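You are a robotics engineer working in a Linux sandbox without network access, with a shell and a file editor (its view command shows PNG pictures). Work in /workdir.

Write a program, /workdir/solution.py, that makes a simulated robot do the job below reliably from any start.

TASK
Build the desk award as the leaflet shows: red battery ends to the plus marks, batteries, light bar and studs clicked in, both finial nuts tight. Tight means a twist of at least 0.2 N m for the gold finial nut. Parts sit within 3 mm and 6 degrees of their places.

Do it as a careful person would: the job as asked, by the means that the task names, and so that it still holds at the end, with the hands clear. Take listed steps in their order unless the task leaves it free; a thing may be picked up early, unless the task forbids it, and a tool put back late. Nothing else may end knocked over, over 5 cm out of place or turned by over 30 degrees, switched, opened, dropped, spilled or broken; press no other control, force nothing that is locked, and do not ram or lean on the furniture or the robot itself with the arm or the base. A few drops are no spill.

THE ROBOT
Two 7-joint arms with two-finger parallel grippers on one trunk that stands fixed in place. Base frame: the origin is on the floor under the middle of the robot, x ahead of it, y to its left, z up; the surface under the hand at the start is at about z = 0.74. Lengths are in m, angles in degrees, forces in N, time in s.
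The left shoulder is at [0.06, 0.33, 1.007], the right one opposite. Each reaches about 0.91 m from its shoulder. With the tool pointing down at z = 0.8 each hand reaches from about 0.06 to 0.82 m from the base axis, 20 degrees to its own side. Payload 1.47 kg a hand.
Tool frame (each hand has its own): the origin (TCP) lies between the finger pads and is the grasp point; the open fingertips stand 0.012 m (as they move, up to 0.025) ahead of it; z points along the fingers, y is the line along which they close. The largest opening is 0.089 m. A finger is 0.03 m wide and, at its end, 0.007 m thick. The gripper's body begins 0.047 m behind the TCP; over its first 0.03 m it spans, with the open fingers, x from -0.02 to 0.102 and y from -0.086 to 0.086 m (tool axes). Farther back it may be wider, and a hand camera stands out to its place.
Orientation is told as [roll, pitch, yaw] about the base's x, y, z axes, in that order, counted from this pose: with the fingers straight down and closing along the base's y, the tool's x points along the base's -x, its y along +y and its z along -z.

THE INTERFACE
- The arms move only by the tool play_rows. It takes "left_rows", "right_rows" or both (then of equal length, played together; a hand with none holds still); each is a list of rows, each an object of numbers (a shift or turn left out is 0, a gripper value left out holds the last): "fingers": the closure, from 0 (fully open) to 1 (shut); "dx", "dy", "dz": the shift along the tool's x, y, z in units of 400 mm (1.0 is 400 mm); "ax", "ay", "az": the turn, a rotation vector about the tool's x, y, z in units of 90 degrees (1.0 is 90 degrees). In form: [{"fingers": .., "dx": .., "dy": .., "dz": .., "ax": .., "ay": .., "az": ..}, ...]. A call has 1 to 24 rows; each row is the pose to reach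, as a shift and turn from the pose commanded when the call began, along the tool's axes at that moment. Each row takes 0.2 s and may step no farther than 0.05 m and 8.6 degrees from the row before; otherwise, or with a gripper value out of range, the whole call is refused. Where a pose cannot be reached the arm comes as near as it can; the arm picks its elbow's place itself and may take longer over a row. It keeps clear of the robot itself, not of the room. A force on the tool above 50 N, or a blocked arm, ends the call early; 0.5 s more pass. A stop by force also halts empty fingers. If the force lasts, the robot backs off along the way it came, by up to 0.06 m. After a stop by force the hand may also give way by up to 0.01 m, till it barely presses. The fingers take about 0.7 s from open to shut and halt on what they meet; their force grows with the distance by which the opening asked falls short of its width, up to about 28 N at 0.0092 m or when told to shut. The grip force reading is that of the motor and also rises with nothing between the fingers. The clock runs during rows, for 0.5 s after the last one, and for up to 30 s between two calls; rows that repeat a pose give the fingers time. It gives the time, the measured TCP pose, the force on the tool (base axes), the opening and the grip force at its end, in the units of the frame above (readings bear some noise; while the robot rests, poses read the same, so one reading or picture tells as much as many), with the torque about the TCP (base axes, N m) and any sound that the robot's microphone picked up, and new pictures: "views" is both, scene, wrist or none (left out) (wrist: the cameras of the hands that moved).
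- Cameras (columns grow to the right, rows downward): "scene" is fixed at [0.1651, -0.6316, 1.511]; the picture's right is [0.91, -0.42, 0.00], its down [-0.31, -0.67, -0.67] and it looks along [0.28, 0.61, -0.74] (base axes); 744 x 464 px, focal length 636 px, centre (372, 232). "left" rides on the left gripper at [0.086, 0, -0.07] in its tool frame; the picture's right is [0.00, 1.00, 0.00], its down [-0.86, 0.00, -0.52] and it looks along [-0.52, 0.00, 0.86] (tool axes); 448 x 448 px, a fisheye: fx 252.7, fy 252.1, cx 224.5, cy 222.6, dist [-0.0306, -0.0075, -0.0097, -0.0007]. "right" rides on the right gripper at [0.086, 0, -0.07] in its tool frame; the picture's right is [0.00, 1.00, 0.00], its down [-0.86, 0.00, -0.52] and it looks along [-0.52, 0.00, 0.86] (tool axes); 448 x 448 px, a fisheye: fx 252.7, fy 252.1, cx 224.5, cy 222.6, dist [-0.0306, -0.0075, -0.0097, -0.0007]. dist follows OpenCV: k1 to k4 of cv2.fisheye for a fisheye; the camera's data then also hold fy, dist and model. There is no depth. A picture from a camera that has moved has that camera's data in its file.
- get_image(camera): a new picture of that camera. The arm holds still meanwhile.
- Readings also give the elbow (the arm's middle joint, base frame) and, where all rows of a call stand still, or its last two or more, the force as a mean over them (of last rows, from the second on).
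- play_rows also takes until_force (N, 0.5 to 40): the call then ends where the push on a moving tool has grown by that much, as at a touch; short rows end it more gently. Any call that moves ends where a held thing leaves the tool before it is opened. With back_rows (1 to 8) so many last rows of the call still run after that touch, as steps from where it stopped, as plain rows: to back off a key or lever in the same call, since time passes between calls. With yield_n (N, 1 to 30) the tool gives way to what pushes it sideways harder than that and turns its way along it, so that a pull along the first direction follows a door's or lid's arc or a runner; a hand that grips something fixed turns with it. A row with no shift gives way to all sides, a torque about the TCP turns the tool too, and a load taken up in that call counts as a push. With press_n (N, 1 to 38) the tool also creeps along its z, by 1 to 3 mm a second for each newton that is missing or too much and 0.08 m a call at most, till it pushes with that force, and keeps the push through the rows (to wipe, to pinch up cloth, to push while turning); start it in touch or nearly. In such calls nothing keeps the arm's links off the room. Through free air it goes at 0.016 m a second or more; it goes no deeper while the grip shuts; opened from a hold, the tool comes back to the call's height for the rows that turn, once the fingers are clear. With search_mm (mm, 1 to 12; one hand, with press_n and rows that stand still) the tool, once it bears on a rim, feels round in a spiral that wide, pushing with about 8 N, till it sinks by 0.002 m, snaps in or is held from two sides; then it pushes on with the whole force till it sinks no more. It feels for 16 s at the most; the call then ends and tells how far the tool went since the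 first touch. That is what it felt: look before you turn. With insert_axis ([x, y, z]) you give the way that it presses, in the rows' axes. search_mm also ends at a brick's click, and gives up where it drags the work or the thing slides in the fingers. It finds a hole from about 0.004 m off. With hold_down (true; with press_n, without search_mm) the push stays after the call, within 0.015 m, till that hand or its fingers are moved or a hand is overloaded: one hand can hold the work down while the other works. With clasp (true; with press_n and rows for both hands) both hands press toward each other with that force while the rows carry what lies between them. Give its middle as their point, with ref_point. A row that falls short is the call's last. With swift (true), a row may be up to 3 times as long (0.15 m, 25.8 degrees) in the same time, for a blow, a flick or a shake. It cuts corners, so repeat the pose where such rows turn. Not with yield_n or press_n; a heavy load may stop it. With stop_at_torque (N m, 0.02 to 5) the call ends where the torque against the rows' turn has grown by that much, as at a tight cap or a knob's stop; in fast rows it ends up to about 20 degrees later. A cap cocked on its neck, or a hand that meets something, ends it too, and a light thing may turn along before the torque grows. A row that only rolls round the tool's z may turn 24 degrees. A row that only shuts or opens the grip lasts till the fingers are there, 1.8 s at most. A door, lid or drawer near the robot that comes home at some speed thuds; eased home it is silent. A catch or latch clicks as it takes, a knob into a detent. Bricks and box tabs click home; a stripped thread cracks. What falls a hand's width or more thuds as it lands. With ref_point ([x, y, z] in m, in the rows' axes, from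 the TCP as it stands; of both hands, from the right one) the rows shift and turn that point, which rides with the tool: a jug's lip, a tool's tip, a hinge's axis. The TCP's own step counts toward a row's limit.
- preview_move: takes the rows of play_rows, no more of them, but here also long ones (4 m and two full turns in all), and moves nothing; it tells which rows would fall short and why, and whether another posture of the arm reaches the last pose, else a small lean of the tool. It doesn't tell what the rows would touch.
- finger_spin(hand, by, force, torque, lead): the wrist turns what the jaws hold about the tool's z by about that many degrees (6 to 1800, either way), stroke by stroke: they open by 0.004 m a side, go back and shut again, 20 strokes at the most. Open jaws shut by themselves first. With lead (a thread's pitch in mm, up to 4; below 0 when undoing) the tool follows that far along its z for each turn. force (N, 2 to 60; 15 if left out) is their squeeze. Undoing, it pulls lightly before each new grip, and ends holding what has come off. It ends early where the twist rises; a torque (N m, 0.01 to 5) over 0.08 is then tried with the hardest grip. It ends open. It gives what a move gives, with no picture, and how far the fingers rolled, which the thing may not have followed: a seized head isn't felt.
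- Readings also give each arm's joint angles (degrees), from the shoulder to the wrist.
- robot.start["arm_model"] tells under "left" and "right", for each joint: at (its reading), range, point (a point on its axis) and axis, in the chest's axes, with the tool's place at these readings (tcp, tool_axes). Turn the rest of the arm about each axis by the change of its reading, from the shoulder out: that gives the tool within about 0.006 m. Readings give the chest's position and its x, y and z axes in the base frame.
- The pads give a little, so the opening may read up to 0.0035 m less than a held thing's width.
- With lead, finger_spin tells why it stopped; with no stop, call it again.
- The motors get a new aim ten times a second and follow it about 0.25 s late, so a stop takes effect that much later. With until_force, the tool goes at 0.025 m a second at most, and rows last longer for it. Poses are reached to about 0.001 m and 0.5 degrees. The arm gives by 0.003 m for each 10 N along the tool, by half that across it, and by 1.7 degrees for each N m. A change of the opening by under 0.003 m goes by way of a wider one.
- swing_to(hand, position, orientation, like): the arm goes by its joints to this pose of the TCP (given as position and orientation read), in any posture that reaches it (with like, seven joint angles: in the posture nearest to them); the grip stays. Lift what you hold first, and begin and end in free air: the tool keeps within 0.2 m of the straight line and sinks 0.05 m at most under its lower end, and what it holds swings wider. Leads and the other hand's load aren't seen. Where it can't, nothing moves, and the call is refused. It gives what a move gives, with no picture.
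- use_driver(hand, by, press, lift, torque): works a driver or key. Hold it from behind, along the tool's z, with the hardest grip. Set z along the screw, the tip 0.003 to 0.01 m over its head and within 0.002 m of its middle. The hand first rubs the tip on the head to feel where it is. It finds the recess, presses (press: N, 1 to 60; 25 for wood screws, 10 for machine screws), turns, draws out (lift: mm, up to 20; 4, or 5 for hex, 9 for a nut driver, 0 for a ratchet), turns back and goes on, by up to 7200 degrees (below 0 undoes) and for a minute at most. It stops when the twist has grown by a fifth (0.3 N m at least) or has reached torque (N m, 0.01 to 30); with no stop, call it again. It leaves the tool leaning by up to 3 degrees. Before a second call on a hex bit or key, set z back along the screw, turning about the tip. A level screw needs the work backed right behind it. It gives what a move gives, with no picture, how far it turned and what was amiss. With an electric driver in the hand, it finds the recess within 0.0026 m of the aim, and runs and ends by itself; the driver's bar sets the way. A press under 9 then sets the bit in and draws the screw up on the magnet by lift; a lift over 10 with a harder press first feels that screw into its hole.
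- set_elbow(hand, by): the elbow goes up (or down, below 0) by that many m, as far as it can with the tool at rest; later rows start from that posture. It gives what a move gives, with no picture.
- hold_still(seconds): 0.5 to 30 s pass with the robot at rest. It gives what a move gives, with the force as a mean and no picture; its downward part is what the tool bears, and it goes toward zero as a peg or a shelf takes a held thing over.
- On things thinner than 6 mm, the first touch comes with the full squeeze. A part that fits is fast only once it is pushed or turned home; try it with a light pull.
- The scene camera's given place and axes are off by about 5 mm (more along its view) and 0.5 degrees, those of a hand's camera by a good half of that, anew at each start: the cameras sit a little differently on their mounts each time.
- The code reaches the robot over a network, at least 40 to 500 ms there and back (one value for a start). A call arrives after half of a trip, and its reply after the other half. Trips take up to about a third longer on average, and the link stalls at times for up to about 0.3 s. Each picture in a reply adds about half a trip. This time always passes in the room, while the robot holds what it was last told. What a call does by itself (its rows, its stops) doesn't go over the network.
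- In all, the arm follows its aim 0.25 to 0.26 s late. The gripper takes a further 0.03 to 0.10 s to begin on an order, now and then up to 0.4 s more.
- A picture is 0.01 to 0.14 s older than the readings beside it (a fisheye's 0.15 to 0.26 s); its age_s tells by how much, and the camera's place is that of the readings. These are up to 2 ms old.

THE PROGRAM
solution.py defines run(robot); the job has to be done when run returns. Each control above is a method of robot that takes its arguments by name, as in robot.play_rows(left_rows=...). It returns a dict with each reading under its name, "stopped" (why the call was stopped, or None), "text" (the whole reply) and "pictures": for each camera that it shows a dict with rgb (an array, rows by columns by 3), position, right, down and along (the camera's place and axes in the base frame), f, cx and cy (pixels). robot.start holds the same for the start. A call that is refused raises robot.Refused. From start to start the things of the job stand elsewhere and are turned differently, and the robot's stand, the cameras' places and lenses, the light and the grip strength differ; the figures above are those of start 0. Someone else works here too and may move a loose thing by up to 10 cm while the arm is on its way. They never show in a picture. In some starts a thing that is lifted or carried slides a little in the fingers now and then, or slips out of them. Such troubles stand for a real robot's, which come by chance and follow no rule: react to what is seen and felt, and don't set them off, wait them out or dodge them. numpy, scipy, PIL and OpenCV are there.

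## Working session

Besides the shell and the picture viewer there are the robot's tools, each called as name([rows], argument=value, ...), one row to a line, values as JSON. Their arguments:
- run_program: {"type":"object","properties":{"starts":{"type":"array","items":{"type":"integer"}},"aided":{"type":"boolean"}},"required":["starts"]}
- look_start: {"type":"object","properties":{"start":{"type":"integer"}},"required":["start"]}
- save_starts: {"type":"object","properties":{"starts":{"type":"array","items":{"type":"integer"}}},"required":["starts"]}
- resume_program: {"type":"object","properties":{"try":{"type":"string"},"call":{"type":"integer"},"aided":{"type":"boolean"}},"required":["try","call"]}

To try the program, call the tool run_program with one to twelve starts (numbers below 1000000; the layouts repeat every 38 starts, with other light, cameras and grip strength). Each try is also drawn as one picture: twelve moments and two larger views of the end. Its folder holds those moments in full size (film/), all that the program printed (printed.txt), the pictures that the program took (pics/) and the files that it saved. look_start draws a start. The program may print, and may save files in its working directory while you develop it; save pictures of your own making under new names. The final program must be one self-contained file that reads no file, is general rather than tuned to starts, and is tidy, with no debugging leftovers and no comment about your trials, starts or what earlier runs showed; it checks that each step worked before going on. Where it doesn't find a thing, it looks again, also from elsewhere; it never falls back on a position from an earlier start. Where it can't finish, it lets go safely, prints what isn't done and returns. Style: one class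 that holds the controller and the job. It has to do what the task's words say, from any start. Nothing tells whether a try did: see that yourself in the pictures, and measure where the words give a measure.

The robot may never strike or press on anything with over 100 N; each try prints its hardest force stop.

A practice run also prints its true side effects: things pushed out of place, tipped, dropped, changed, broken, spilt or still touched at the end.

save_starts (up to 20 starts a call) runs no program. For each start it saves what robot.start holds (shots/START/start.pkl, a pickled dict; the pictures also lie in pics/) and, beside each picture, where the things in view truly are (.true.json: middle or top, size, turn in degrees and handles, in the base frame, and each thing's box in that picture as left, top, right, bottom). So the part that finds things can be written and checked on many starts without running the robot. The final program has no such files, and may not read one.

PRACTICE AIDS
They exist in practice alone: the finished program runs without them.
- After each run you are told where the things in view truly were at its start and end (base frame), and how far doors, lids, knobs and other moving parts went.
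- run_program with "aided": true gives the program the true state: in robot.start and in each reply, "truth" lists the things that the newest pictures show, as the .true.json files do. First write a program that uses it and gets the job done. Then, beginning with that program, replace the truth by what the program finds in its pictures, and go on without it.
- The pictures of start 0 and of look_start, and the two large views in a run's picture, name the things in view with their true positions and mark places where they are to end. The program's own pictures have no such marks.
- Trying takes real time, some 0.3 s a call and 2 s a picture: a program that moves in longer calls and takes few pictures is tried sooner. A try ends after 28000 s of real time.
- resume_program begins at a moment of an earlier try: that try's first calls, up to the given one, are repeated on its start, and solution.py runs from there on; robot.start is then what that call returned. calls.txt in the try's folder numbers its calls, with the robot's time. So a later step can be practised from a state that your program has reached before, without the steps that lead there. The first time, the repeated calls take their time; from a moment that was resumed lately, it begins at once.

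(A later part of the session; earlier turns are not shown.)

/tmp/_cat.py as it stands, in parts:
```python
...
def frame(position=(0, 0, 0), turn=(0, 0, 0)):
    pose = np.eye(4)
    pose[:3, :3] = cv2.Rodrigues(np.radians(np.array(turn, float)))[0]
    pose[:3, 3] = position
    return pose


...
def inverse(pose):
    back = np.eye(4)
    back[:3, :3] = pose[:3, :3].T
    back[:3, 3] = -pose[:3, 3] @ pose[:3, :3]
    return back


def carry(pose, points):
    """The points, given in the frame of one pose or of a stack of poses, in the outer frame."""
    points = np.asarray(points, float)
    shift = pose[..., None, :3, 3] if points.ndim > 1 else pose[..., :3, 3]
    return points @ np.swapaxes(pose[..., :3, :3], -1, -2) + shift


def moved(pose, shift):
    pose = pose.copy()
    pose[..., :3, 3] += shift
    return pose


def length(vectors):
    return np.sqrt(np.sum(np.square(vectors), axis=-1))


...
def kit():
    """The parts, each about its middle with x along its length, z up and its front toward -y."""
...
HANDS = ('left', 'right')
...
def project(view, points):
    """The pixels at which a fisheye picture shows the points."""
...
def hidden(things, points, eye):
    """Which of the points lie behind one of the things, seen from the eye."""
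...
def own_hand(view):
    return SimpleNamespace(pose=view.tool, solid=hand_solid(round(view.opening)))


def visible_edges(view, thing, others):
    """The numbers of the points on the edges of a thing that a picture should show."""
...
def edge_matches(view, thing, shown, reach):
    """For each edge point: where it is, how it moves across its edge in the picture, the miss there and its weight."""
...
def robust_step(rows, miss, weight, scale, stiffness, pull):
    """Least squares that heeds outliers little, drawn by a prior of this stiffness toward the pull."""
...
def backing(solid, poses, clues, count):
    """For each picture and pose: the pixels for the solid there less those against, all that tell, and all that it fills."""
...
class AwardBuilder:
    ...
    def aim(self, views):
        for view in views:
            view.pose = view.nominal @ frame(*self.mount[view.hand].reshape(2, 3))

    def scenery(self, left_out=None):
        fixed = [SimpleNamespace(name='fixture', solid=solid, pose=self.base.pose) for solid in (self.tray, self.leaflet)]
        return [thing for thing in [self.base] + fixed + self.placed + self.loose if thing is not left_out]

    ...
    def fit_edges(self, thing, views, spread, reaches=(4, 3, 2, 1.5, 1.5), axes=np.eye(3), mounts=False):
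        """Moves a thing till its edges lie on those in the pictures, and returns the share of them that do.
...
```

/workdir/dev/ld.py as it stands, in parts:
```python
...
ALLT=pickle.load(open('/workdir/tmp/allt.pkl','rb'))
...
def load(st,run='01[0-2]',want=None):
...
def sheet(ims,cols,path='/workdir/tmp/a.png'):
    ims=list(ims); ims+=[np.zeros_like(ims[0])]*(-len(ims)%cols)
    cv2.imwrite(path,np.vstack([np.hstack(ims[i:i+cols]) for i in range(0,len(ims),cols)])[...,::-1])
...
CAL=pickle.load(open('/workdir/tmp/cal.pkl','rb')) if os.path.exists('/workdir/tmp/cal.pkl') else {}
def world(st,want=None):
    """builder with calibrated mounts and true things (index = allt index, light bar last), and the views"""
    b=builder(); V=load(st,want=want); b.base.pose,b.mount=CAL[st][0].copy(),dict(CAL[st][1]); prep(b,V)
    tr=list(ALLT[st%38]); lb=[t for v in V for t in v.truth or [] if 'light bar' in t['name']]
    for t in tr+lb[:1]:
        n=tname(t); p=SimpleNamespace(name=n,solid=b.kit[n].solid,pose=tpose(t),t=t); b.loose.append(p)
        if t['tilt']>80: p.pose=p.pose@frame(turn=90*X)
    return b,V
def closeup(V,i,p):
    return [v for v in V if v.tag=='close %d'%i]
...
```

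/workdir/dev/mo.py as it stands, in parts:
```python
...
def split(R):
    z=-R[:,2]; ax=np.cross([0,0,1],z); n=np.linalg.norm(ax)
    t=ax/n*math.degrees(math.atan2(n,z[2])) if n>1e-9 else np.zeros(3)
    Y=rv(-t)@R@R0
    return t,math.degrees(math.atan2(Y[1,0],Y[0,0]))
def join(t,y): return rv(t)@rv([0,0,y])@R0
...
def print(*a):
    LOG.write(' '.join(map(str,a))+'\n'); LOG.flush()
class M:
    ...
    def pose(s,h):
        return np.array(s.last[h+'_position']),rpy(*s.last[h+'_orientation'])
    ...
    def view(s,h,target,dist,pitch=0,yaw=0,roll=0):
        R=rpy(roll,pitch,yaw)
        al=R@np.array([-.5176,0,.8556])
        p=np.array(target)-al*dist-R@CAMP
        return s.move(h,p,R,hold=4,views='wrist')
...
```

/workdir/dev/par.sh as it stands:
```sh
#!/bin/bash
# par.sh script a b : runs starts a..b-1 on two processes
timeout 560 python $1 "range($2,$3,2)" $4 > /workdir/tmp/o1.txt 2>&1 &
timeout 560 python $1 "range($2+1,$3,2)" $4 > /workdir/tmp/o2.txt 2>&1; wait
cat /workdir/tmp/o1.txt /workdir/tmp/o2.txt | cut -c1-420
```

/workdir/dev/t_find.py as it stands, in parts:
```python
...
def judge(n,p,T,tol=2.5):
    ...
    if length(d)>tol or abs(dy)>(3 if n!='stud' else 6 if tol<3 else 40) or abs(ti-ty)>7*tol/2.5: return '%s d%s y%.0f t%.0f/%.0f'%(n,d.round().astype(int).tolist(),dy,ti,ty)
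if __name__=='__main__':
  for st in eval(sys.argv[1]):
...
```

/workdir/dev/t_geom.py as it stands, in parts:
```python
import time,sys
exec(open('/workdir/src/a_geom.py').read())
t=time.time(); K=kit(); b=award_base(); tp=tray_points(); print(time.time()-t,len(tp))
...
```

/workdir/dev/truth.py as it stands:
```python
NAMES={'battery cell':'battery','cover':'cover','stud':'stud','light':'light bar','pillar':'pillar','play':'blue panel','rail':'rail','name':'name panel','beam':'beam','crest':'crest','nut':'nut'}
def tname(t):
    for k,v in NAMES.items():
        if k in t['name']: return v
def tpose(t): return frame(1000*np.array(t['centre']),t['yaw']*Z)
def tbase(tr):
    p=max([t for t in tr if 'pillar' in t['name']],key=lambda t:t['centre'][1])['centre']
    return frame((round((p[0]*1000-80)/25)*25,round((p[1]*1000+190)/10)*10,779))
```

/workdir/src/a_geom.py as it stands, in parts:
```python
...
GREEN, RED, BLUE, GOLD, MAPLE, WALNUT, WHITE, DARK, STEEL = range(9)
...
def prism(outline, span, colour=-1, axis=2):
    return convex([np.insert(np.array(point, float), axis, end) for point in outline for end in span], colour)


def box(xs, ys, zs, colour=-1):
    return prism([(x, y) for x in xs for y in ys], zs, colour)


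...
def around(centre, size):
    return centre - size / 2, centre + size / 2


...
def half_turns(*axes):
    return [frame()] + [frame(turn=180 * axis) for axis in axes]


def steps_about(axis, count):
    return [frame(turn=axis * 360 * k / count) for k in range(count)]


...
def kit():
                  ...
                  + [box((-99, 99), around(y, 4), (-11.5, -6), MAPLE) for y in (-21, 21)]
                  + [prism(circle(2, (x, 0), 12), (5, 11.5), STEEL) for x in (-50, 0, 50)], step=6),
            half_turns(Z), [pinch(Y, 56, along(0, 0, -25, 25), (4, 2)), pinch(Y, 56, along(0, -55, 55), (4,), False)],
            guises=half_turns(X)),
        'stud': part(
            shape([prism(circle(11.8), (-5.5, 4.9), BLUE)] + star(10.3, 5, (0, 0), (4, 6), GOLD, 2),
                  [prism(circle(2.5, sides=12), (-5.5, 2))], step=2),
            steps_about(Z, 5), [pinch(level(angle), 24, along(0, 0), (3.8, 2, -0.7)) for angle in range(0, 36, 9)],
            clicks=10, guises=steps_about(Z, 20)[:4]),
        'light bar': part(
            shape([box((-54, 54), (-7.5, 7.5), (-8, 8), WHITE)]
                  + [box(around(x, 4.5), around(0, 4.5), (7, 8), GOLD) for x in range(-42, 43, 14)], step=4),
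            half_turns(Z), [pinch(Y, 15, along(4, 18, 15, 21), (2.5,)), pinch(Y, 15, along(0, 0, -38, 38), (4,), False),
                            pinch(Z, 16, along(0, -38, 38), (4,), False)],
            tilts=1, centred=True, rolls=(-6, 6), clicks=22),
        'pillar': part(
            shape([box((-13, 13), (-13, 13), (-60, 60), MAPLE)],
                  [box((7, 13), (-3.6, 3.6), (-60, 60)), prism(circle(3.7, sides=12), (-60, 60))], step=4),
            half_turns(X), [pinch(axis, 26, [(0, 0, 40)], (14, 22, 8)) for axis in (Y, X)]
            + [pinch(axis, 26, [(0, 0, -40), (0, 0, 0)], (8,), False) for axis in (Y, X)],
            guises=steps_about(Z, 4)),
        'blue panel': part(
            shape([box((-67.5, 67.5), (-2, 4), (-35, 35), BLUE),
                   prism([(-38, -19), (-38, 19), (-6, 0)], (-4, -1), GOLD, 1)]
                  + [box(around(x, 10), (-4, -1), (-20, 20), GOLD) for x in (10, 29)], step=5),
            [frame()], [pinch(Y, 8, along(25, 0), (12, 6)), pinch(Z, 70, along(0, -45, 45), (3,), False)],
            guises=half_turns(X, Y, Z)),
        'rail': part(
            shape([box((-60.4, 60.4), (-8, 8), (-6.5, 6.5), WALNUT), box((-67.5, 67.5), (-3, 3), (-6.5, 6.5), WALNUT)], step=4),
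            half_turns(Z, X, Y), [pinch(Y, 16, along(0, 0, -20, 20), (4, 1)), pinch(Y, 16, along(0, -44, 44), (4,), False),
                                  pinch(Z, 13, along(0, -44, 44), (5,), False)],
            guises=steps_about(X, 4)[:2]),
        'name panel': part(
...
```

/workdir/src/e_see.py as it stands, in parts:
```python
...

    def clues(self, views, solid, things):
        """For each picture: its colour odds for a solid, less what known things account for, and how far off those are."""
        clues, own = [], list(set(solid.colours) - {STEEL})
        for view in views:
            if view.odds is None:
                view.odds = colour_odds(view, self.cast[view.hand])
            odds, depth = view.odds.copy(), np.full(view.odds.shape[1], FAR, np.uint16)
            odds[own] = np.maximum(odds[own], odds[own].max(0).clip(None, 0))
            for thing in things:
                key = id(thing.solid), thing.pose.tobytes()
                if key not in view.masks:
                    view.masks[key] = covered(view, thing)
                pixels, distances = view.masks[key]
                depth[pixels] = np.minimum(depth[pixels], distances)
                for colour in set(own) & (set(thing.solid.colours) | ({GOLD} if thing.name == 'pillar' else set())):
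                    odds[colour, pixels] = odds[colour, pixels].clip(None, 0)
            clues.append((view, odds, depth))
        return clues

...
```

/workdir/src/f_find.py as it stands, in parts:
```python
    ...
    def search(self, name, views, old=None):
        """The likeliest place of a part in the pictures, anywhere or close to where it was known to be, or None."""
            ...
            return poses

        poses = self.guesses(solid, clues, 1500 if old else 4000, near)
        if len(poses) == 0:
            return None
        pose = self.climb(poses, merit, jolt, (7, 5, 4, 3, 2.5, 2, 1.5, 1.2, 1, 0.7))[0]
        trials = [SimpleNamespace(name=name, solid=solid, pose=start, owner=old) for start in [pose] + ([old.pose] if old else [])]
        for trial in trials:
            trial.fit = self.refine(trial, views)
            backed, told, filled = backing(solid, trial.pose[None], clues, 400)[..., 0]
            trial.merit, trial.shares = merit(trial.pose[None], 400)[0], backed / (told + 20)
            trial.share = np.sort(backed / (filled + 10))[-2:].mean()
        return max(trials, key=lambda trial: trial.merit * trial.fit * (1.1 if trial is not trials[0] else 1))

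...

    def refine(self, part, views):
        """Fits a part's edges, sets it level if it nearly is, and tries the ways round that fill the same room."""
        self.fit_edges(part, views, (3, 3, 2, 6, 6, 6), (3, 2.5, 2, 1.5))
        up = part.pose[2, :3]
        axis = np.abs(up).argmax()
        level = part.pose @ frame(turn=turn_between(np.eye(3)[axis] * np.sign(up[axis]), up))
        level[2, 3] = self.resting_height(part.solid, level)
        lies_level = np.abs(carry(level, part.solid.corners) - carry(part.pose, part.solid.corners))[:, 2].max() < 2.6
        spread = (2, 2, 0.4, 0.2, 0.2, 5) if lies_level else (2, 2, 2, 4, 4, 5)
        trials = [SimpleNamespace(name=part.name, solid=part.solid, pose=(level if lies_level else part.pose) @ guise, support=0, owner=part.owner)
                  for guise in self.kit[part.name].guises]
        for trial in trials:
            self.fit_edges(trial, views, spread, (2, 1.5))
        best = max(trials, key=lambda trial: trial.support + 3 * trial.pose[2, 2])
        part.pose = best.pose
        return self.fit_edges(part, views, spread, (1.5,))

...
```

View /workdir/tmp/a.png

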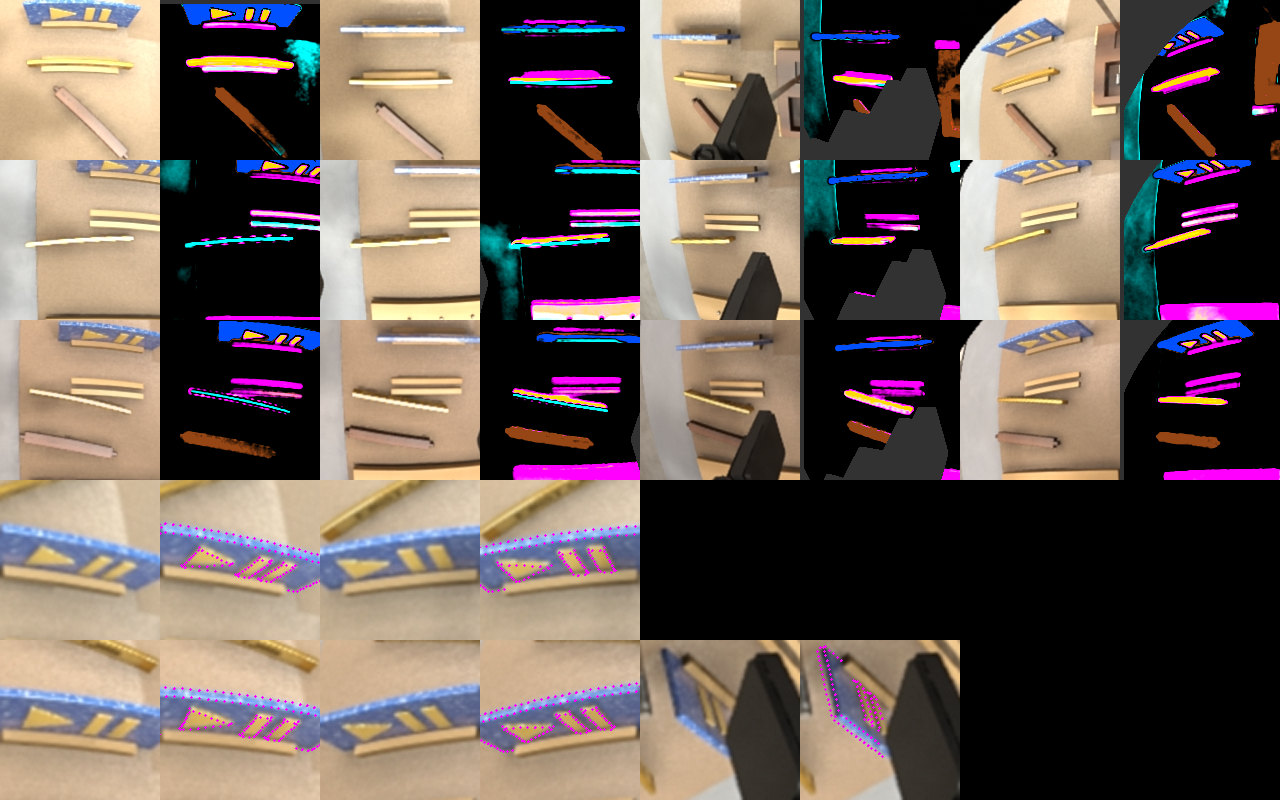

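```bash
cd /workdir && cat > /tmp/v.py <<'E'
exec(open('/workdir/dev/ld.py').read())
xs,zs=np.arange(-75,75,.25),np.arange(42,-42,-.25)
acc={k:[np.zeros((len(zs),len(xs),3)),np.zeros((len(zs),len(xs),1))] for k in range(4)}
for st in range(38,76):
    b,V=world(st); 
    for j,(n,y) in enumerate((('blue panel',-4),('name panel',-3))):
        i,p=[(i,p) for i,p in enumerate(b.loose) if p.name==n][0]
        if p.t['tilt']: continue
        U=[v for v in V if v.tag in('survey','base','close %d'%i)]
        b.fit_edges(p,U,(1,1,.2,.1,.1,1),(2,1.5))
        for v in V:
            for tw in b.kit[n].alike:
                P=p.pose@tw; e=carry(inverse(P),v.pose[:3,3]); c=-e[1]/length(e)
                if c<.33 or length(project(v,P[:3,3])-v.centre)>200: continue
                if hidden([own_hand(v)]+b.scenery(p),carry(P,[(x,y,5) for x in(-40,0,40)]),v.pose[:3,3]).any(): continue
                G=np.stack(np.broadcast_arrays(xs[None],y,zs[:,None]),-1).astype(float)
                px=project(v,carry(P,G.reshape(-1,3))).reshape(len(zs),-1,2).astype(np.float32)
                im=cv2.remap(v.rgb,px[...,0],px[...,1],cv2.INTER_CUBIC).astype(float)
                k=2*j+int(c>.5); w=(c/length(e))**2; acc[k][0]+=w*im; acc[k][1]+=w
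ims=[]
for k in range(4):
    im=(acc[k][0]/(acc[k][1]+1e-12)).clip(0,255).astype(np.uint8)
    for x in range(-70,71,10): cv2.line(im,((x+75)*4,0),((x+75)*4,12 if x else 30),(255,0,0))
    for z in range(-40,41,10): cv2.line(im,(0,(42-z)*4),(12 if z else 30,(42-z)*4),(255,0,0))
    if k<2:
        for pts in ([(-38,-19),(-38,19),(-6,0)],[(5,-20),(15,-20),(15,20),(5,20)],[(24,-20),(34,-20),(34,20),(24,20)],[(-67.5,-35),(67.5,-35),(67.5,35),(-67.5,35)]):
            cv2.polylines(im,[np.array([((x+75)*4,(42-z)*4) for x,z in pts],np.int32)],True,(255,0,255))
    ims.append(im)
sheet(ims,2); pickle.dump(acc,open('/workdir/tmp/faces.pkl','wb'))
E
timeout 500 python /tmp/v.py
```

```text
(no output)
```

View /workdir/tmp/a.png

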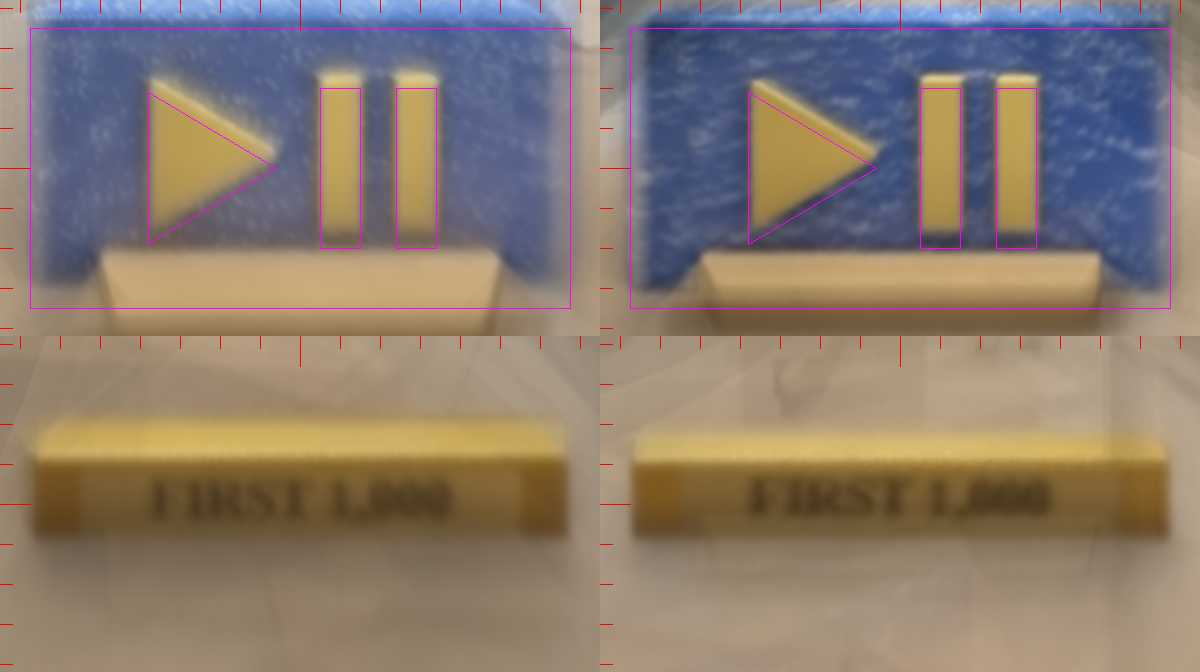

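```bash
cd /workdir && python - <<'E'
p='src/a_geom.py'; s=open(p).read()
s=s.replace("prism([(-38, -19), (-38, 19), (-6, 0)], (-4, -1), GOLD, 1)]","prism([(-38, -17), (-38, 21), (-6, 2)], (-3.8, -1), GOLD, 1)]")
s=s.replace("box(around(x, 10), (-4, -1), (-20, 20), GOLD)","box(around(x, 10), (-3.8, -1), (-16.7, 21), GOLD)")
s=s.replace("clicks=10, guises=steps_about(Z, 20)[:4]),","clicks=10, guises=[flip @ turn for flip in half_turns(X) for turn in steps_about(Z, 20)[:4]]),")
open(p,'w').write(s)
p='src/e_see.py'; s=open(p).read()
s=s.replace("""                for colour in set(own) & (set(thing.solid.colours) | ({GOLD} if thing.name == 'pillar' else set())):
""","""                passes_for_gold = thing.name == 'pillar' or thing.name == 'cover' and not self.is_placed(thing)
                for colour in set(own) & {*thing.solid.colours, *[GOLD] * passes_for_gold}:
""")
s=s.replace("    def clues(","""    def is_placed(self, part):
        return any(part is other for other in self.placed)

    def clues(""")
open(p,'w').write(s)
p='src/f_find.py'; s=open(p).read()
s=s.replace("    def refine(self, part, views):\n","    def refine(self, part, clues):\n")
s=s.replace("        self.fit_edges(part, views, (3, 3, 2, 6, 6, 6), (3, 2.5, 2, 1.5))","        views = [view for view, _, _ in clues if length(project(view, part.pose[:3, 3]) - view.centre) < 280]\n        self.fit_edges(part, views, (3, 3, 2, 6, 6, 6), (3, 2.5, 2, 1.5))")
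s=s.replace("trial.fit = self.refine(trial, views)","trial.fit = self.refine(trial, clues)")
s=s.replace("        best = max(trials, key=lambda trial: trial.support + 3 * trial.pose[2, 2])\n        part.pose = best.pose\n",
"""        poses = np.array([trial.pose for trial in trials])
        backed, _, filled = backing(part.solid, poses, clues, 600).sum(1)
        merits = [trial.support for trial in trials] + 200 * backed / (filled.mean() + 10) + 10 * poses[:, 2, 2]
        part.pose, part.merits = poses[merits.argmax()], ([round(trial.support) for trial in trials], (200 * backed / (filled.mean() + 10)).round())
""")
open(p,'w').write(s)
E
cat > dev/t_close.py <<'E'
exec(open('/workdir/dev/t_find.py').read().split("if __name__")[0])
for st in eval(sys.argv[1]):
    b,V=world(st); T=b.loose; b.loose=[SimpleNamespace(name=n,solid=b.kit[n].solid,pose=p) for n,p in pickle.load(open('/workdir/tmp/found%d.pkl'%st,'rb'))]
    out=['%d'%st]; t0=time.time(); R=[]
    for i,t in enumerate(T):
        U=closeup(V,i,t); c=[p for p in b.loose if p.name==t.name and length(p.pose[:3,3]-t.pose[:3,3])<30]
        if len(U)<2 or not c: continue
        old=min(c,key=lambda p:length(p.pose[:3,3]-t.pose[:3,3]))
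        f=b.search(t.name,U,old)
        if not f: out.append(t.name+' NONE'); continue
        j=judge(t.name,f.pose,[t],1.8)
        R.append((t.name,t.t['tilt'],(f.pose-t.pose)[:3,3],f.share,f.fit,f.shares.min()))
        if j or f.shares.min()<.45 or f.fit<.45: out.append('%s s%.2f f%.2f m%.2f'%(j or t.name,f.share,f.fit,f.shares.min())+(' %s'%(f.merits,) if j and t.name in('pillar','blue panel') else ''))
    print(' | '.join(out),'%.0fs'%(time.time()-t0),flush=True); pickle.dump(R,open('/workdir/tmp/close%d.pkl'%st,'wb'))
E
dev/par.sh dev/t_find.py 38 76 | grep -v '^.. | MISS \[\]' | cut -c1-200
```

```text
38 | pillar d[0, -1, 0] y90 t0/0 s0.83 f0.75 | MISS [] s0.53 blue f0.67 cove 12s
40 | blue panel d[3, 1, 3] y179 t5/0 s0.61 f0.70 | MISS [] s0.58 stud f0.70 blue 12s
46 | blue panel d[2, 1, 0] y-180 t0/0 s0.50 f0.78 | MISS [] s0.50 blue f0.64 pill 14s
50 | name panel d[1, 0, 0] y1 t4/106 s0.93 f0.52 | MISS [] s0.59 blue f0.52 name 18s
52 | beam d[7, 0, 9] y0 t90/0 s0.84 f0.48 | MISS [] s0.57 blue f0.48 beam 18s
56 | name panel d[-4, 14, 1] y-0 t0/0 s0.71 f0.69 | MISS [] s0.55 stud f0.69 name 15s
58 | blue panel d[2, 5, 0] y-180 t0/0 s0.48 f0.59 | MISS [] s0.48 blue f0.59 blue 14s
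64 | pillar d[0, 0, 0] y90 t0/0 s0.88 f0.76 | MISS [] s0.64 blue f0.73 cres 15s
68 | name panel d[-4, 12, 2] y-1 t4/0 s0.65 f0.65 | MISS [] s0.55 blue f0.65 cres 12s
70 | pillar d[-1, -1, 0] y-70 t0/0 s0.89 f0.52 | MISS [] s0.60 stud f0.52 pill 18s
72 | stud d[0, 2, 7] y-22 t63/0 s0.51 f0.55 | MISS [] s0.51 stud f0.55 stud 15s
41 | battery d[-2, 1, 1] y-3 t0/0 s0.82 f0.62 | MISS [] s0.55 stud f0.62 batt 13s
43 | pillar d[0, 0, 0] y91 t0/0 s0.87 f0.68 | blue panel d[8, 8, 0] y180 t11/0 s0.66 f0.64 | pillar d[3, -2, 0] y-21 t0/0 s0.69 f0.42 | MISS [] s0.58 stud f0.42 pill 11s
45 | blue panel d[3, 1, 0] y180 t0/0 s0.51 f0.77 | MISS [] s0.51 blue f0.71 cres 11s
47 | pillar d[0, -1, 0] y-78 t0/0 s0.87 f0.57 | MISS [] s0.57 blue f0.57 pill 14s
55 | blue panel d[2, 2, 0] y-180 t0/0 s0.52 f0.81 | MISS [] s0.52 blue f0.72 pill 14s
57 | name panel d[0, 15, 0] y-1 t0/0 s0.78 f0.59 | MISS [] s0.51 blue f0.59 name 13s
59 | blue panel d[2, -1, 3] y-180 t2/0 s0.51 f0.83 | MISS [] s0.51 blue f0.73 pill 13s
61 | rail d[-1, -1, 2] y-0 t21/90 s0.76 f0.68 | MISS [] s0.54 blue f0.68 rail 14s
65 | stud d[0, 1, 2] y0 t142/28 s0.80 f0.69 | stud d[-1, 0, 2] y-7 t16/0 s0.58 f0.65 | MISS [] s0.53 blue f0.65 stud 18s
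67 | pillar d[0, 0, 0] y91 t0/0 s0.89 f0.76 | MISS [] s0.53 blue f0.68 cove 14s
71 | pillar d[-1, -2, 0] y-72 t0/0 s0.89 f0.48 | MISS [] s0.60 blue f0.48 pill 14s
73 | pillar d[0, 1, 0] y90 t0/0 s0.95 f0.72 | MISS [] s0.54 blue f0.71 cove 18s
```

```bash
cd /workdir && dev/par.sh dev/t_close.py 38 76
```

```text
38 | pillar d[0, -2, 0] y1 t0/0 s0.92 f0.72 m0.98 ([96, 56, 58, -7], array([190., 191., 189., 170.])) | battery d[-1, -2, 0] y-0 t0/0 s0.89 f0.89 m0.91 | stud d[0, -2, 1] y-1 t0/0 s0.79 f0.92 m0.86 | stud d[1, -1, 1] y0 t0/0 s0.65 f0.93 m0.72 | stud d[0, -2, 1] y0 t0/0 s0.74 f0.85 m0.83 | nut d[-1, -2, 0] y-0 t0/0 s0.90 f0.85 m0.95 3s
40 | cover d[-2, 1, 1] y-0 t0/0 s0.93 f0.74 m0.99 | rail d[-1, 0, 4] y0 t1/0 s0.76 f0.86 m0.97 | name panel d[-1, -1, -1] y0 t3/0 s0.70 f0.69 m0.85 | battery d[0, -1, 2] y-1 t0/0 s0.93 f0.72 m0.93 | stud d[-2, -1, 1] y-1 t0/0 s0.78 f0.85 m0.85 3s
42 | stud d[1, 0, 2] y0 t28/29 s0.81 f0.77 m0.89 4s
44 | rail d[1, 0, 2] y1 t3/0 s0.98 f0.78 m0.99 3s
46 3s
48 | name panel d[-1, 0, -3] y-1 t3/0 s0.74 f0.79 m0.86 3s
50 | rail d[-1, -1, 0] y0 t0/0 s0.80 f0.75 m0.99 | name panel d[0, -3, 6] y-0 t40/106 s0.85 f0.44 m0.93 | beam d[-1, -1, 0] y-0 t0/0 s0.61 f0.74 m0.92 3s
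52 | stud s0.24 f0.72 m0.16 3s
54 | stud d[1, 0, 1] y21 t180/0 s-0.97 f0.00 m-0.99 3s
56 | name panel d[1, 0, 4] y0 t2/0 s0.65 f0.59 m0.82 | beam d[4, 12, 92] y-50 t99/0 s0.02 f0.02 m0.00 | stud d[2, 0, 1] y-0 t0/0 s0.76 f0.95 m0.81 3s
58 | name panel d[0, -1, 2] y-0 t3/0 s0.07 f0.67 m0.05 | battery d[-1, -2, 2] y0 t0/0 s0.93 f0.74 m0.92 4s
60 4s
62 | cover d[1, -2, -1] y0 t3/3 s0.91 f0.80 m0.95 | name panel d[0, 0, 2] y0 t3/0 s0.62 f0.75 m0.69 3s
64 | stud s0.42 f0.72 m0.06 | nut s0.44 f0.89 m0.20 3s
66 3s
68 | cover d[-1, 0, -2] y0 t5/3 s0.95 f0.72 m0.98 | battery d[-1, 0, 2] y1 t0/0 s-0.04 f0.38 m-0.99 3s
70 | rail d[-2, 1, 1] y-0 t0/0 s0.90 f0.67 m0.99 | name panel s0.21 f0.68 m0.06 3s
72 | name panel d[7, 3, 5] y-0 t1/0 s0.77 f0.57 m0.82 | stud d[-1, -2, 3] y-2 t16/0 s0.81 f0.62 m0.86 3s
74 | stud d[2, 0, 1] y0 t35/36 s0.76 f0.81 m0.85 4s
39 | name panel s0.49 f0.59 m0.43 | stud d[0, -1, 1] y1 t0/0 s0.75 f0.93 m0.80 | stud d[-1, -1, 1] y-0 t0/0 s0.82 f0.88 m0.85 5s
41 | stud d[1, -1, 3] y-1 t3/0 s0.62 f0.84 m0.83 5s
43 4s
45 | blue panel d[2, 0, -3] y-180 t1/0 s0.70 f0.62 m0.90 ([47, -21, 56, -11], array([129., 124., 123., 119.])) | stud d[1, 0, 3] y-1 t2/0 s0.71 f0.88 m0.78 3s
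47 | blue panel d[-1, 2, 0] y0 t0/0 s0.66 f0.65 m0.72 ([50, -40, 53, -27], array([134., 129., 140., 125.])) 3s
49 | blue panel d[0, 3, 0] y-0 t0/0 s0.69 f0.51 m0.66 ([14, -16, 24, -14], array([133., 122., 137., 122.])) | name panel d[-1, 2, 0] y0 t0/0 s0.32 f0.45 m0.43 3s
51 | blue panel d[0, 0, 2] y0 t0/0 s0.57 f0.62 m0.52 ([28, -61, 27, -59], array([146., 118., 140., 101.])) 4s
53 4s
55 | cover d[0, 2, 1] y0 t0/0 s0.93 f0.64 m0.99 | stud s0.06 f0.51 m-0.98 3s
57 | blue panel d[1, -2, 0] y180 t0/0 s0.64 f0.60 m0.70 ([25, 35, -9, 34], array([115., 121., 106., 111.])) 4s
59 | rail d[1, -1, 0] y0 t0/0 s0.07 f0.51 m-0.62 | nut d[2, -1, 0] y0 t0/0 s0.92 f0.83 m0.96 4s
61 | cover s-0.98 f0.01 m-1.00 | rail d[-2, -1, -2] y0 t90/90 s0.64 f0.69 m0.64 4s
63 | blue panel d[1, 2, 0] y-0 t0/0 s0.62 f0.64 m0.59 ([44, -20, 36, -14], array([130., 113., 138., 114.])) 3s
65 | blue panel d[1, 3, 0] y0 t0/0 s0.67 f0.62 m0.65 ([35, -41, 43, -47], array([131., 134., 142., 133.])) | rail d[1, 1, 2] y0 t1/0 s0.88 f0.74 m0.96 | battery d[-1, 2, 0] y-0 t0/0 s0.90 f0.78 m0.90 | battery d[-1, 2, 0] y-0 t0/0 s0.91 f0.89 m0.91 | stud d[-1, 2, 1] y-1 t2/0 s0.80 f0.91 m0.83 | stud d[0, 2, 1] y-0 t0/0 s0.80 f0.90 m0.86 | stud d[1, -1, 1] y0 t27/28 s0.81 f0.82 m0.87 4s
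67 | name panel d[-1, 0, 2] y-0 t2/0 s0.73 f0.74 m0.85 4s
69 5s
71 | blue panel d[0, 2, 0] y-0 t0/0 s0.72 f0.64 m0.75 ([39, -17, 28, -16], array([137., 118., 138., 121.])) | name panel d[0, 1, -2] y-0 t1/0 s0.77 f0.87 m0.90 | battery d[-1, -1, 2] y0 t0/0 s0.92 f0.83 m0.90 | stud d[-1, 0, 1] y0 t31/33 s0.72 f0.87 m0.75 | stud d[-2, -1, 1] y-0 t0/0 s0.79 f0.72 m0.87 5s
73 | blue panel d[1, 2, 0] y0 t0/0 s0.69 f0.63 m0.69 ([38, -25, 42, -27], array([139., 120., 142., 123.])) | crest d[0, 2, 1] y1 t0/0 s0.90 f0.68 m0.95 3s
75 3s
```

```bash
cd /workdir && cat > dev/t_cal2.py <<'E'
exec(open('/workdir/dev/ld.py').read())
# "true" mounts: fit with true part poses in close views + true base
def fitmount(b,pairs,reaches=(4,3,2,1.5,1.5)):
    for reach in reaches:
        R,M,W=[],[],[]
        for v,t in pairs:
            e=visible_edges(v,t,b.scenery(t))
            if len(e)<5: continue
            pts,sl,miss,w=edge_matches(v,t,e,reach); T=v.pose[:3,:3]
            lv=np.hstack([sl@T,np.radians(np.cross(pts-v.pose[:3,3],sl))@T])
            R.append(np.hstack([-lv*(h==v.hand) for h in HANDS])); M.append(miss); W.append(w*min(1,60/len(e)))
        st=robust_step(np.vstack(R),np.hstack(M),np.hstack(W)/8,.5+reach/4,np.diag(np.array([2,2,4,.2,.2,.2]*2)**-2.),-np.hstack([b.mount[h] for h in HANDS]))
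        b.mount={h:b.mount[h]+c for h,c in zip(HANDS,st.reshape(2,6))}; b.aim([v for v,_ in pairs])
def tcp_err(v,m0,m1,p=(0,0,25)):
    N=inverse(v.tool)@v.nominal; A=N@frame(*m0.reshape(2,3)); B=N@frame(*m1.reshape(2,3))
    return carry(A@inverse(B),np.array(p,float))-p
if __name__=='__main__':
  for st in eval(sys.argv[1]):
    b,V=world(st); m0=dict(b.mount); tb=moved(tbase(ALLT[st%38]),(0.4,0.9,0)); be=(b.base.pose-tb)[:3,3]
    pairs=[(v,t) for i,t in enumerate(b.loose) if t.t['tilt']==0 and t.name not in('blue panel','name panel') for v in closeup(V,i,t)]
    pairs+=[(v,t) for t in b.loose if t.t['tilt']==0 and t.name in('cover','beam','pillar','battery') for v in V if v.tag=='survey']
    fitmount(b,pairs)
    print(st,'base',be[:2].round(1),*[(h[0],sum(v.hand==h and v.tag=='base' for v in V),tcp_err([v for v in V if v.hand==h][0],m0[h],b.mount[h]).round(1).tolist()) for h in HANDS],flush=True)
    pickle.dump(b.mount,open('/workdir/tmp/truemount%d.pkl'%st,'wb'))
E
dev/par.sh dev/t_cal2.py 38 76
```

```text
38 base [-0.9 -1.5] ('l', 3, [-0.4, 0.1, -0.5]) ('r', 3, [-0.8, 1.6, -0.6])
40 base [-1.3 -1.1] ('l', 3, [-0.3, 0.2, -1.3]) ('r', 3, [-0.8, 0.5, -0.3])
42 base [-0.1 -0.6] ('l', 3, [0.3, -0.1, -0.2]) ('r', 3, [0.4, -1.0, -1.1])
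44 base [-0.  -0.8] ('l', 3, [0.5, -0.1, -1.1]) ('r', 3, [0.7, -0.4, -0.6])
46 base [-1.  -0.8] ('l', 3, [-1.2, -0.4, -0.6]) ('r', 3, [-0.6, -0.2, -1.0])
48 base [-0.8 -1.2] ('l', 3, [0.8, 1.1, -0.9]) ('r', 3, [-0.0, 0.6, -0.5])
50 base [-0.2 -1.6] ('l', 3, [0.9, 1.5, -0.9]) ('r', 3, [0.1, 1.3, -0.8])
52 base [-1.1 -0.9] ('l', 3, [0.1, 1.0, -1.1]) ('r', 3, [-0.5, 0.6, -0.9])
54 base [-0.3 -1.3] ('l', 3, [0.8, 1.0, -0.1]) ('r', 3, [-0.1, 0.6, -0.1])
56 base [ 0.5 -1.4] ('l', 3, [0.0, 0.3, -0.2]) ('r', 3, [0.9, 0.2, -0.1])
58 base [-0.3 -1.6] ('l', 3, [0.3, 0.7, 0.0]) ('r', 3, [-0.5, 0.9, -0.7])
60 base [-0.2 -0.3] ('l', 3, [-0.1, -0.6, -0.7]) ('r', 3, [0.1, -0.5, -0.6])
62 base [-0.2 -0.1] ('l', 3, [0.5, 0.4, 1.9]) ('r', 3, [0.3, -0.4, -0.5])
64 base [-0.4 -0.4] ('l', 3, [0.1, -0.6, -1.0]) ('r', 3, [0.4, -0.8, -0.8])
66 base [-0.1 -0.1] ('l', 3, [-0.5, -0.5, -0.7]) ('r', 3, [0.5, -1.0, -0.6])
68 base [-1.3 -0.8] ('l', 3, [-1.0, -0.0, -1.0]) ('r', 3, [-0.6, -0.2, -0.8])
70 base [-1.1 -1. ] ('l', 3, [-0.3, 0.6, -0.5]) ('r', 3, [-0.8, 0.7, -1.0])
72 base [-0.2 -1. ] ('l', 3, [0.2, 0.2, -1.1]) ('r', 3, [0.4, 0.2, -0.0])
74 base [ 0.3 -1.3] ('l', 3, [1.1, 0.5, -0.6]) ('r', 3, [0.5, 0.7, -0.0])
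39 base [-0.7 -1.9] ('l', 3, [1.5, 1.4, -2.0]) ('r', 3, [-0.7, 1.3, -0.3])
41 base [ 0.1 -0.6] ('l', 3, [0.7, 0.2, -0.1]) ('r', 3, [1.0, -0.3, 0.1])
43 base [-0.3 -0.9] ('l', 3, [-0.4, 0.1, -0.8]) ('r', 3, [0.1, 0.5, -0.5])
45 base [ 0.1 -1.3] ('l', 3, [-0.1, 0.1, -0.6]) ('r', 3, [0.0, -0.1, -0.0])
47 base [-0.6 -1.2] ('l', 3, [0.2, -0.3, -0.7]) ('r', 3, [-0.4, 0.7, -0.2])
49 base [-1.5 -0.8] ('l', 3, [-1.0, -0.1, -0.9]) ('r', 3, [-1.2, 0.4, -0.5])
51 base [ 0.2 -0.8] ('l', 3, [0.6, 0.3, -0.3]) ('r', 3, [0.4, -0.0, -0.1])
53 base [ 0.1 -0.5] ('l', 3, [0.3, 0.4, -0.2]) ('r', 3, [0.6, -0.0, -0.1])
55 base [-0.4  0.2] ('l', 3, [-1.3, -0.8, -0.6]) ('r', 3, [0.0, -0.7, -0.7])
57 base [-0.5 -1.7] ('l', 3, [-0.3, 1.4, -0.7]) ('r', 3, [0.1, 1.0, -0.1])
59 base [ 0.1 -1.7] ('l', 3, [-0.0, 1.6, -0.4]) ('r', 3, [0.2, 0.3, -0.0])
61 base [-0.6 -1.4] ('l', 3, [0.2, 0.6, -1.6]) ('r', 3, [-0.6, 0.8, -0.6])
63 base [-0.1 -0.1] ('l', 3, [-0.2, 0.2, -0.3]) ('r', 3, [0.2, -0.5, 0.4])
65 base [0.4 0.2] ('l', 3, [0.0, -0.4, 0.0]) ('r', 3, [0.9, -1.3, -0.4])
67 base [-0.4 -1. ] ('l', 3, [-0.2, -0.2, -0.8]) ('r', 3, [-0.3, 0.6, -0.1])
69 base [-1.  -0.4] ('l', 3, [-0.3, -0.5, -0.9]) ('r', 3, [-0.7, -0.1, -0.5])
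71 base [-1.3 -0.9] ('l', 3, [-0.7, -0.6, -0.9]) ('r', 3, [-0.5, 0.3, -1.3])
73 base [ 0.1 -0.6] ('l', 3, [0.0, -0.8, -0.1]) ('r', 3, [0.6, -0.9, -0.4])
75 base [ 0.  -1.3] ('l', 3, [0.7, 0.1, -0.9]) ('r', 3, [0.1, 1.1, 0.2])
```

```bash
cd /workdir && cat > /tmp/v.py <<'E'
exec(open('/workdir/dev/ld.py').read())
for st in (38,39,40,49,55,65):
    V=load(st,want=lambda d:d['tag']=='survey'); D=[]
    for v in V:
        for t in v.truth or []:
            c=[np.array(t['centre'])-u['centre'] for u in ALLT[st%38] if u['name']==t['name']]
            if c: D.append(min(c,key=length)*1000)
    D=np.array(D); D=D[length(D)<6]; print(st,len(D),D.mean(0).round(2),D.std(0).round(2), (CAL[st][0]-tbase(ALLT[st%38]))[:2,3].round(2))
E
timeout 200 python /tmp/v.py
```

```text
38 128 [ 0.   -0.06  0.  ] [0.   0.24 0.  ] [-0.52 -0.6 ]
39 128 [-0.06 -0.06  0.  ] [0.24 0.24 0.  ] [-0.29 -0.98]
40 128 [0. 0. 0.] [0. 0. 0.] [-0.87 -0.19]
49 128 [0. 0. 0.] [0. 0. 0.] [-1.06  0.07]
55 128 [0. 0. 0.] [0. 0. 0.] [-0.03  1.09]
65 127 [0. 0. 0.] [0. 0. 0.] [0.76 1.06]
```

```bash
cd /workdir && cat > dev/t_cal2.py <<'E'
exec(open('/workdir/dev/ld.py').read())
def fitmount(b,pairs,reaches=(4,3,2,1.5,1.5)):
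    g=np.zeros(3); T0={id(t):(t,t.pose.copy()) for _,t in pairs}
    for reach in reaches:
        R,M,W=[],[],[]
        for v,t in pairs:
            e=visible_edges(v,t,b.scenery(t))
            if len(e)<5: continue
            pts,sl,miss,w=edge_matches(v,t,e,reach); T=v.pose[:3,:3]
            lv=np.hstack([sl@T,np.radians(np.cross(pts-v.pose[:3,3],sl))@T])
            R.append(np.hstack([-lv*(h==v.hand) for h in HANDS]+[sl])); M.append(miss); W.append(w*min(1,60/len(e)))
        st=robust_step(np.vstack(R),np.hstack(M),np.hstack(W)/8,.5+reach/4,np.diag(np.array([2,2,4,.2,.2,.2]*2+[5,5,.01])**-2.),-np.hstack([b.mount[h] for h in HANDS]+[g]))
        b.mount={h:b.mount[h]+c for h,c in zip(HANDS,st[:12].reshape(2,6))}; b.aim([v for v,_ in pairs]); g+=st[12:]
        for t,p in T0.values(): t.pose=moved(p,g)
    return g
def tcp_err(v,m0,m1,p=(0,0,25)):
    N=inverse(v.tool)@v.nominal; A=N@frame(*m0.reshape(2,3)); B=N@frame(*m1.reshape(2,3))
    return carry(A@inverse(B),np.array(p,float))-p
if __name__=='__main__':
  for st in eval(sys.argv[1]):
    b,V=world(st); m0=dict(b.mount); tb=tbase(ALLT[st%38]); be=(b.base.pose-tb)[:3,3]
    pairs=[(v,t) for i,t in enumerate(b.loose) if t.t['tilt']==0 and t.name not in('blue panel','name panel') for v in closeup(V,i,t)]
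    pairs+=[(v,t) for t in b.loose if t.t['tilt']==0 and t.name in('cover','beam','pillar','battery') for v in V if v.tag in('survey','base')]
    g=fitmount(b,pairs)
    print(st,'base',be[:2].round(1),'glob',g[:2].round(1),*[(h[0],tcp_err([v for v in V if v.hand==h][0],m0[h],b.mount[h]).round(1).tolist()) for h in HANDS],flush=True)
E
dev/par.sh dev/t_cal2.py 38 58
```

```text
38 base [-0.5 -0.6] glob [-0.2 -0.4] ('l', [-0.2, 0.0, -0.7]) ('r', [-0.6, 1.2, -0.4])
40 base [-0.9 -0.2] glob [-0.5 -0.6] ('l', [0.3, -0.4, -1.7]) ('r', [-0.6, 0.2, -0.5])
42 base [0.3 0.3] glob [-0.1  0.3] ('l', [-0.1, -0.1, 0.4]) ('r', [0.4, -0.8, -1.2])
44 base [0.4 0.1] glob [0.2 0.4] ('l', [0.0, -0.0, 0.1]) ('r', [0.5, -0.3, -0.6])
46 base [-0.6  0.1] glob [-0.7 -0.1] ('l', [-0.8, -0.4, 0.1]) ('r', [0.2, -0.2, -1.0])
48 base [-0.4 -0.3] glob [-0.4 -0.3] ('l', [0.0, 0.8, -0.8]) ('r', [0.2, 0.3, -0.6])
50 base [ 0.2 -0.7] glob [ 0.1 -0.8] ('l', [0.5, 1.3, -0.9]) ('r', [-0.1, 0.7, -0.5])
52 base [-0.7  0. ] glob [-0.4 -0.3] ('l', [0.3, 0.5, -1.3]) ('r', [-0.2, 0.5, -0.7])
54 base [ 0.1 -0.4] glob [ 0.5 -0.1] ('l', [0.2, 1.1, -1.3]) ('r', [-0.5, 0.5, -0.0])
56 base [ 0.9 -0.5] glob [ 1.2 -0.4] ('l', [-0.5, 0.1, -0.6]) ('r', [-0.2, 0.0, -0.3])
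39 base [-0.3 -1. ] glob [-0.  -0.8] ('l', [0.5, 1.0, -1.1]) ('r', [-0.6, 0.6, -0.2])
41 base [0.5 0.3] glob [0.6 0.6] ('l', [0.3, 0.2, -0.5]) ('r', [0.3, -0.1, -0.3])
43 base [ 0.1 -0. ] glob [0.5 0.1] ('l', [-0.2, 0.4, -1.0]) ('r', [-0.4, 0.4, -0.2])
45 base [ 0.5 -0.4] glob [0.8 0.2] ('l', [-0.2, 0.8, -1.2]) ('r', [-0.7, 0.2, -0.1])
47 base [-0.2 -0.3] glob [ 0.1 -0.6] ('l', [0.2, -0.5, -0.8]) ('r', [-0.2, 0.3, -0.4])
49 base [-1.1  0.1] glob [-0.9  0.1] ('l', [-0.6, -0.7, -0.7]) ('r', [-0.4, 0.5, -0.5])
51 base [0.6 0.1] glob [0.8 0.5] ('l', [-0.1, 0.7, -0.8]) ('r', [-0.5, 0.1, -0.3])
53 base [0.5 0.4] glob [0.6 0.6] ('l', [-0.3, 0.7, -0.4]) ('r', [0.1, -0.0, -0.5])
55 base [-0.   1.1] glob [-0.6  0.9] ('l', [-0.8, -0.4, 0.0]) ('r', [0.8, -0.1, -0.7])
57 base [-0.1 -0.8] glob [ 0.1 -0.4] ('l', [-0.2, 0.9, -1.1]) ('r', [0.0, 0.6, -0.0])
```

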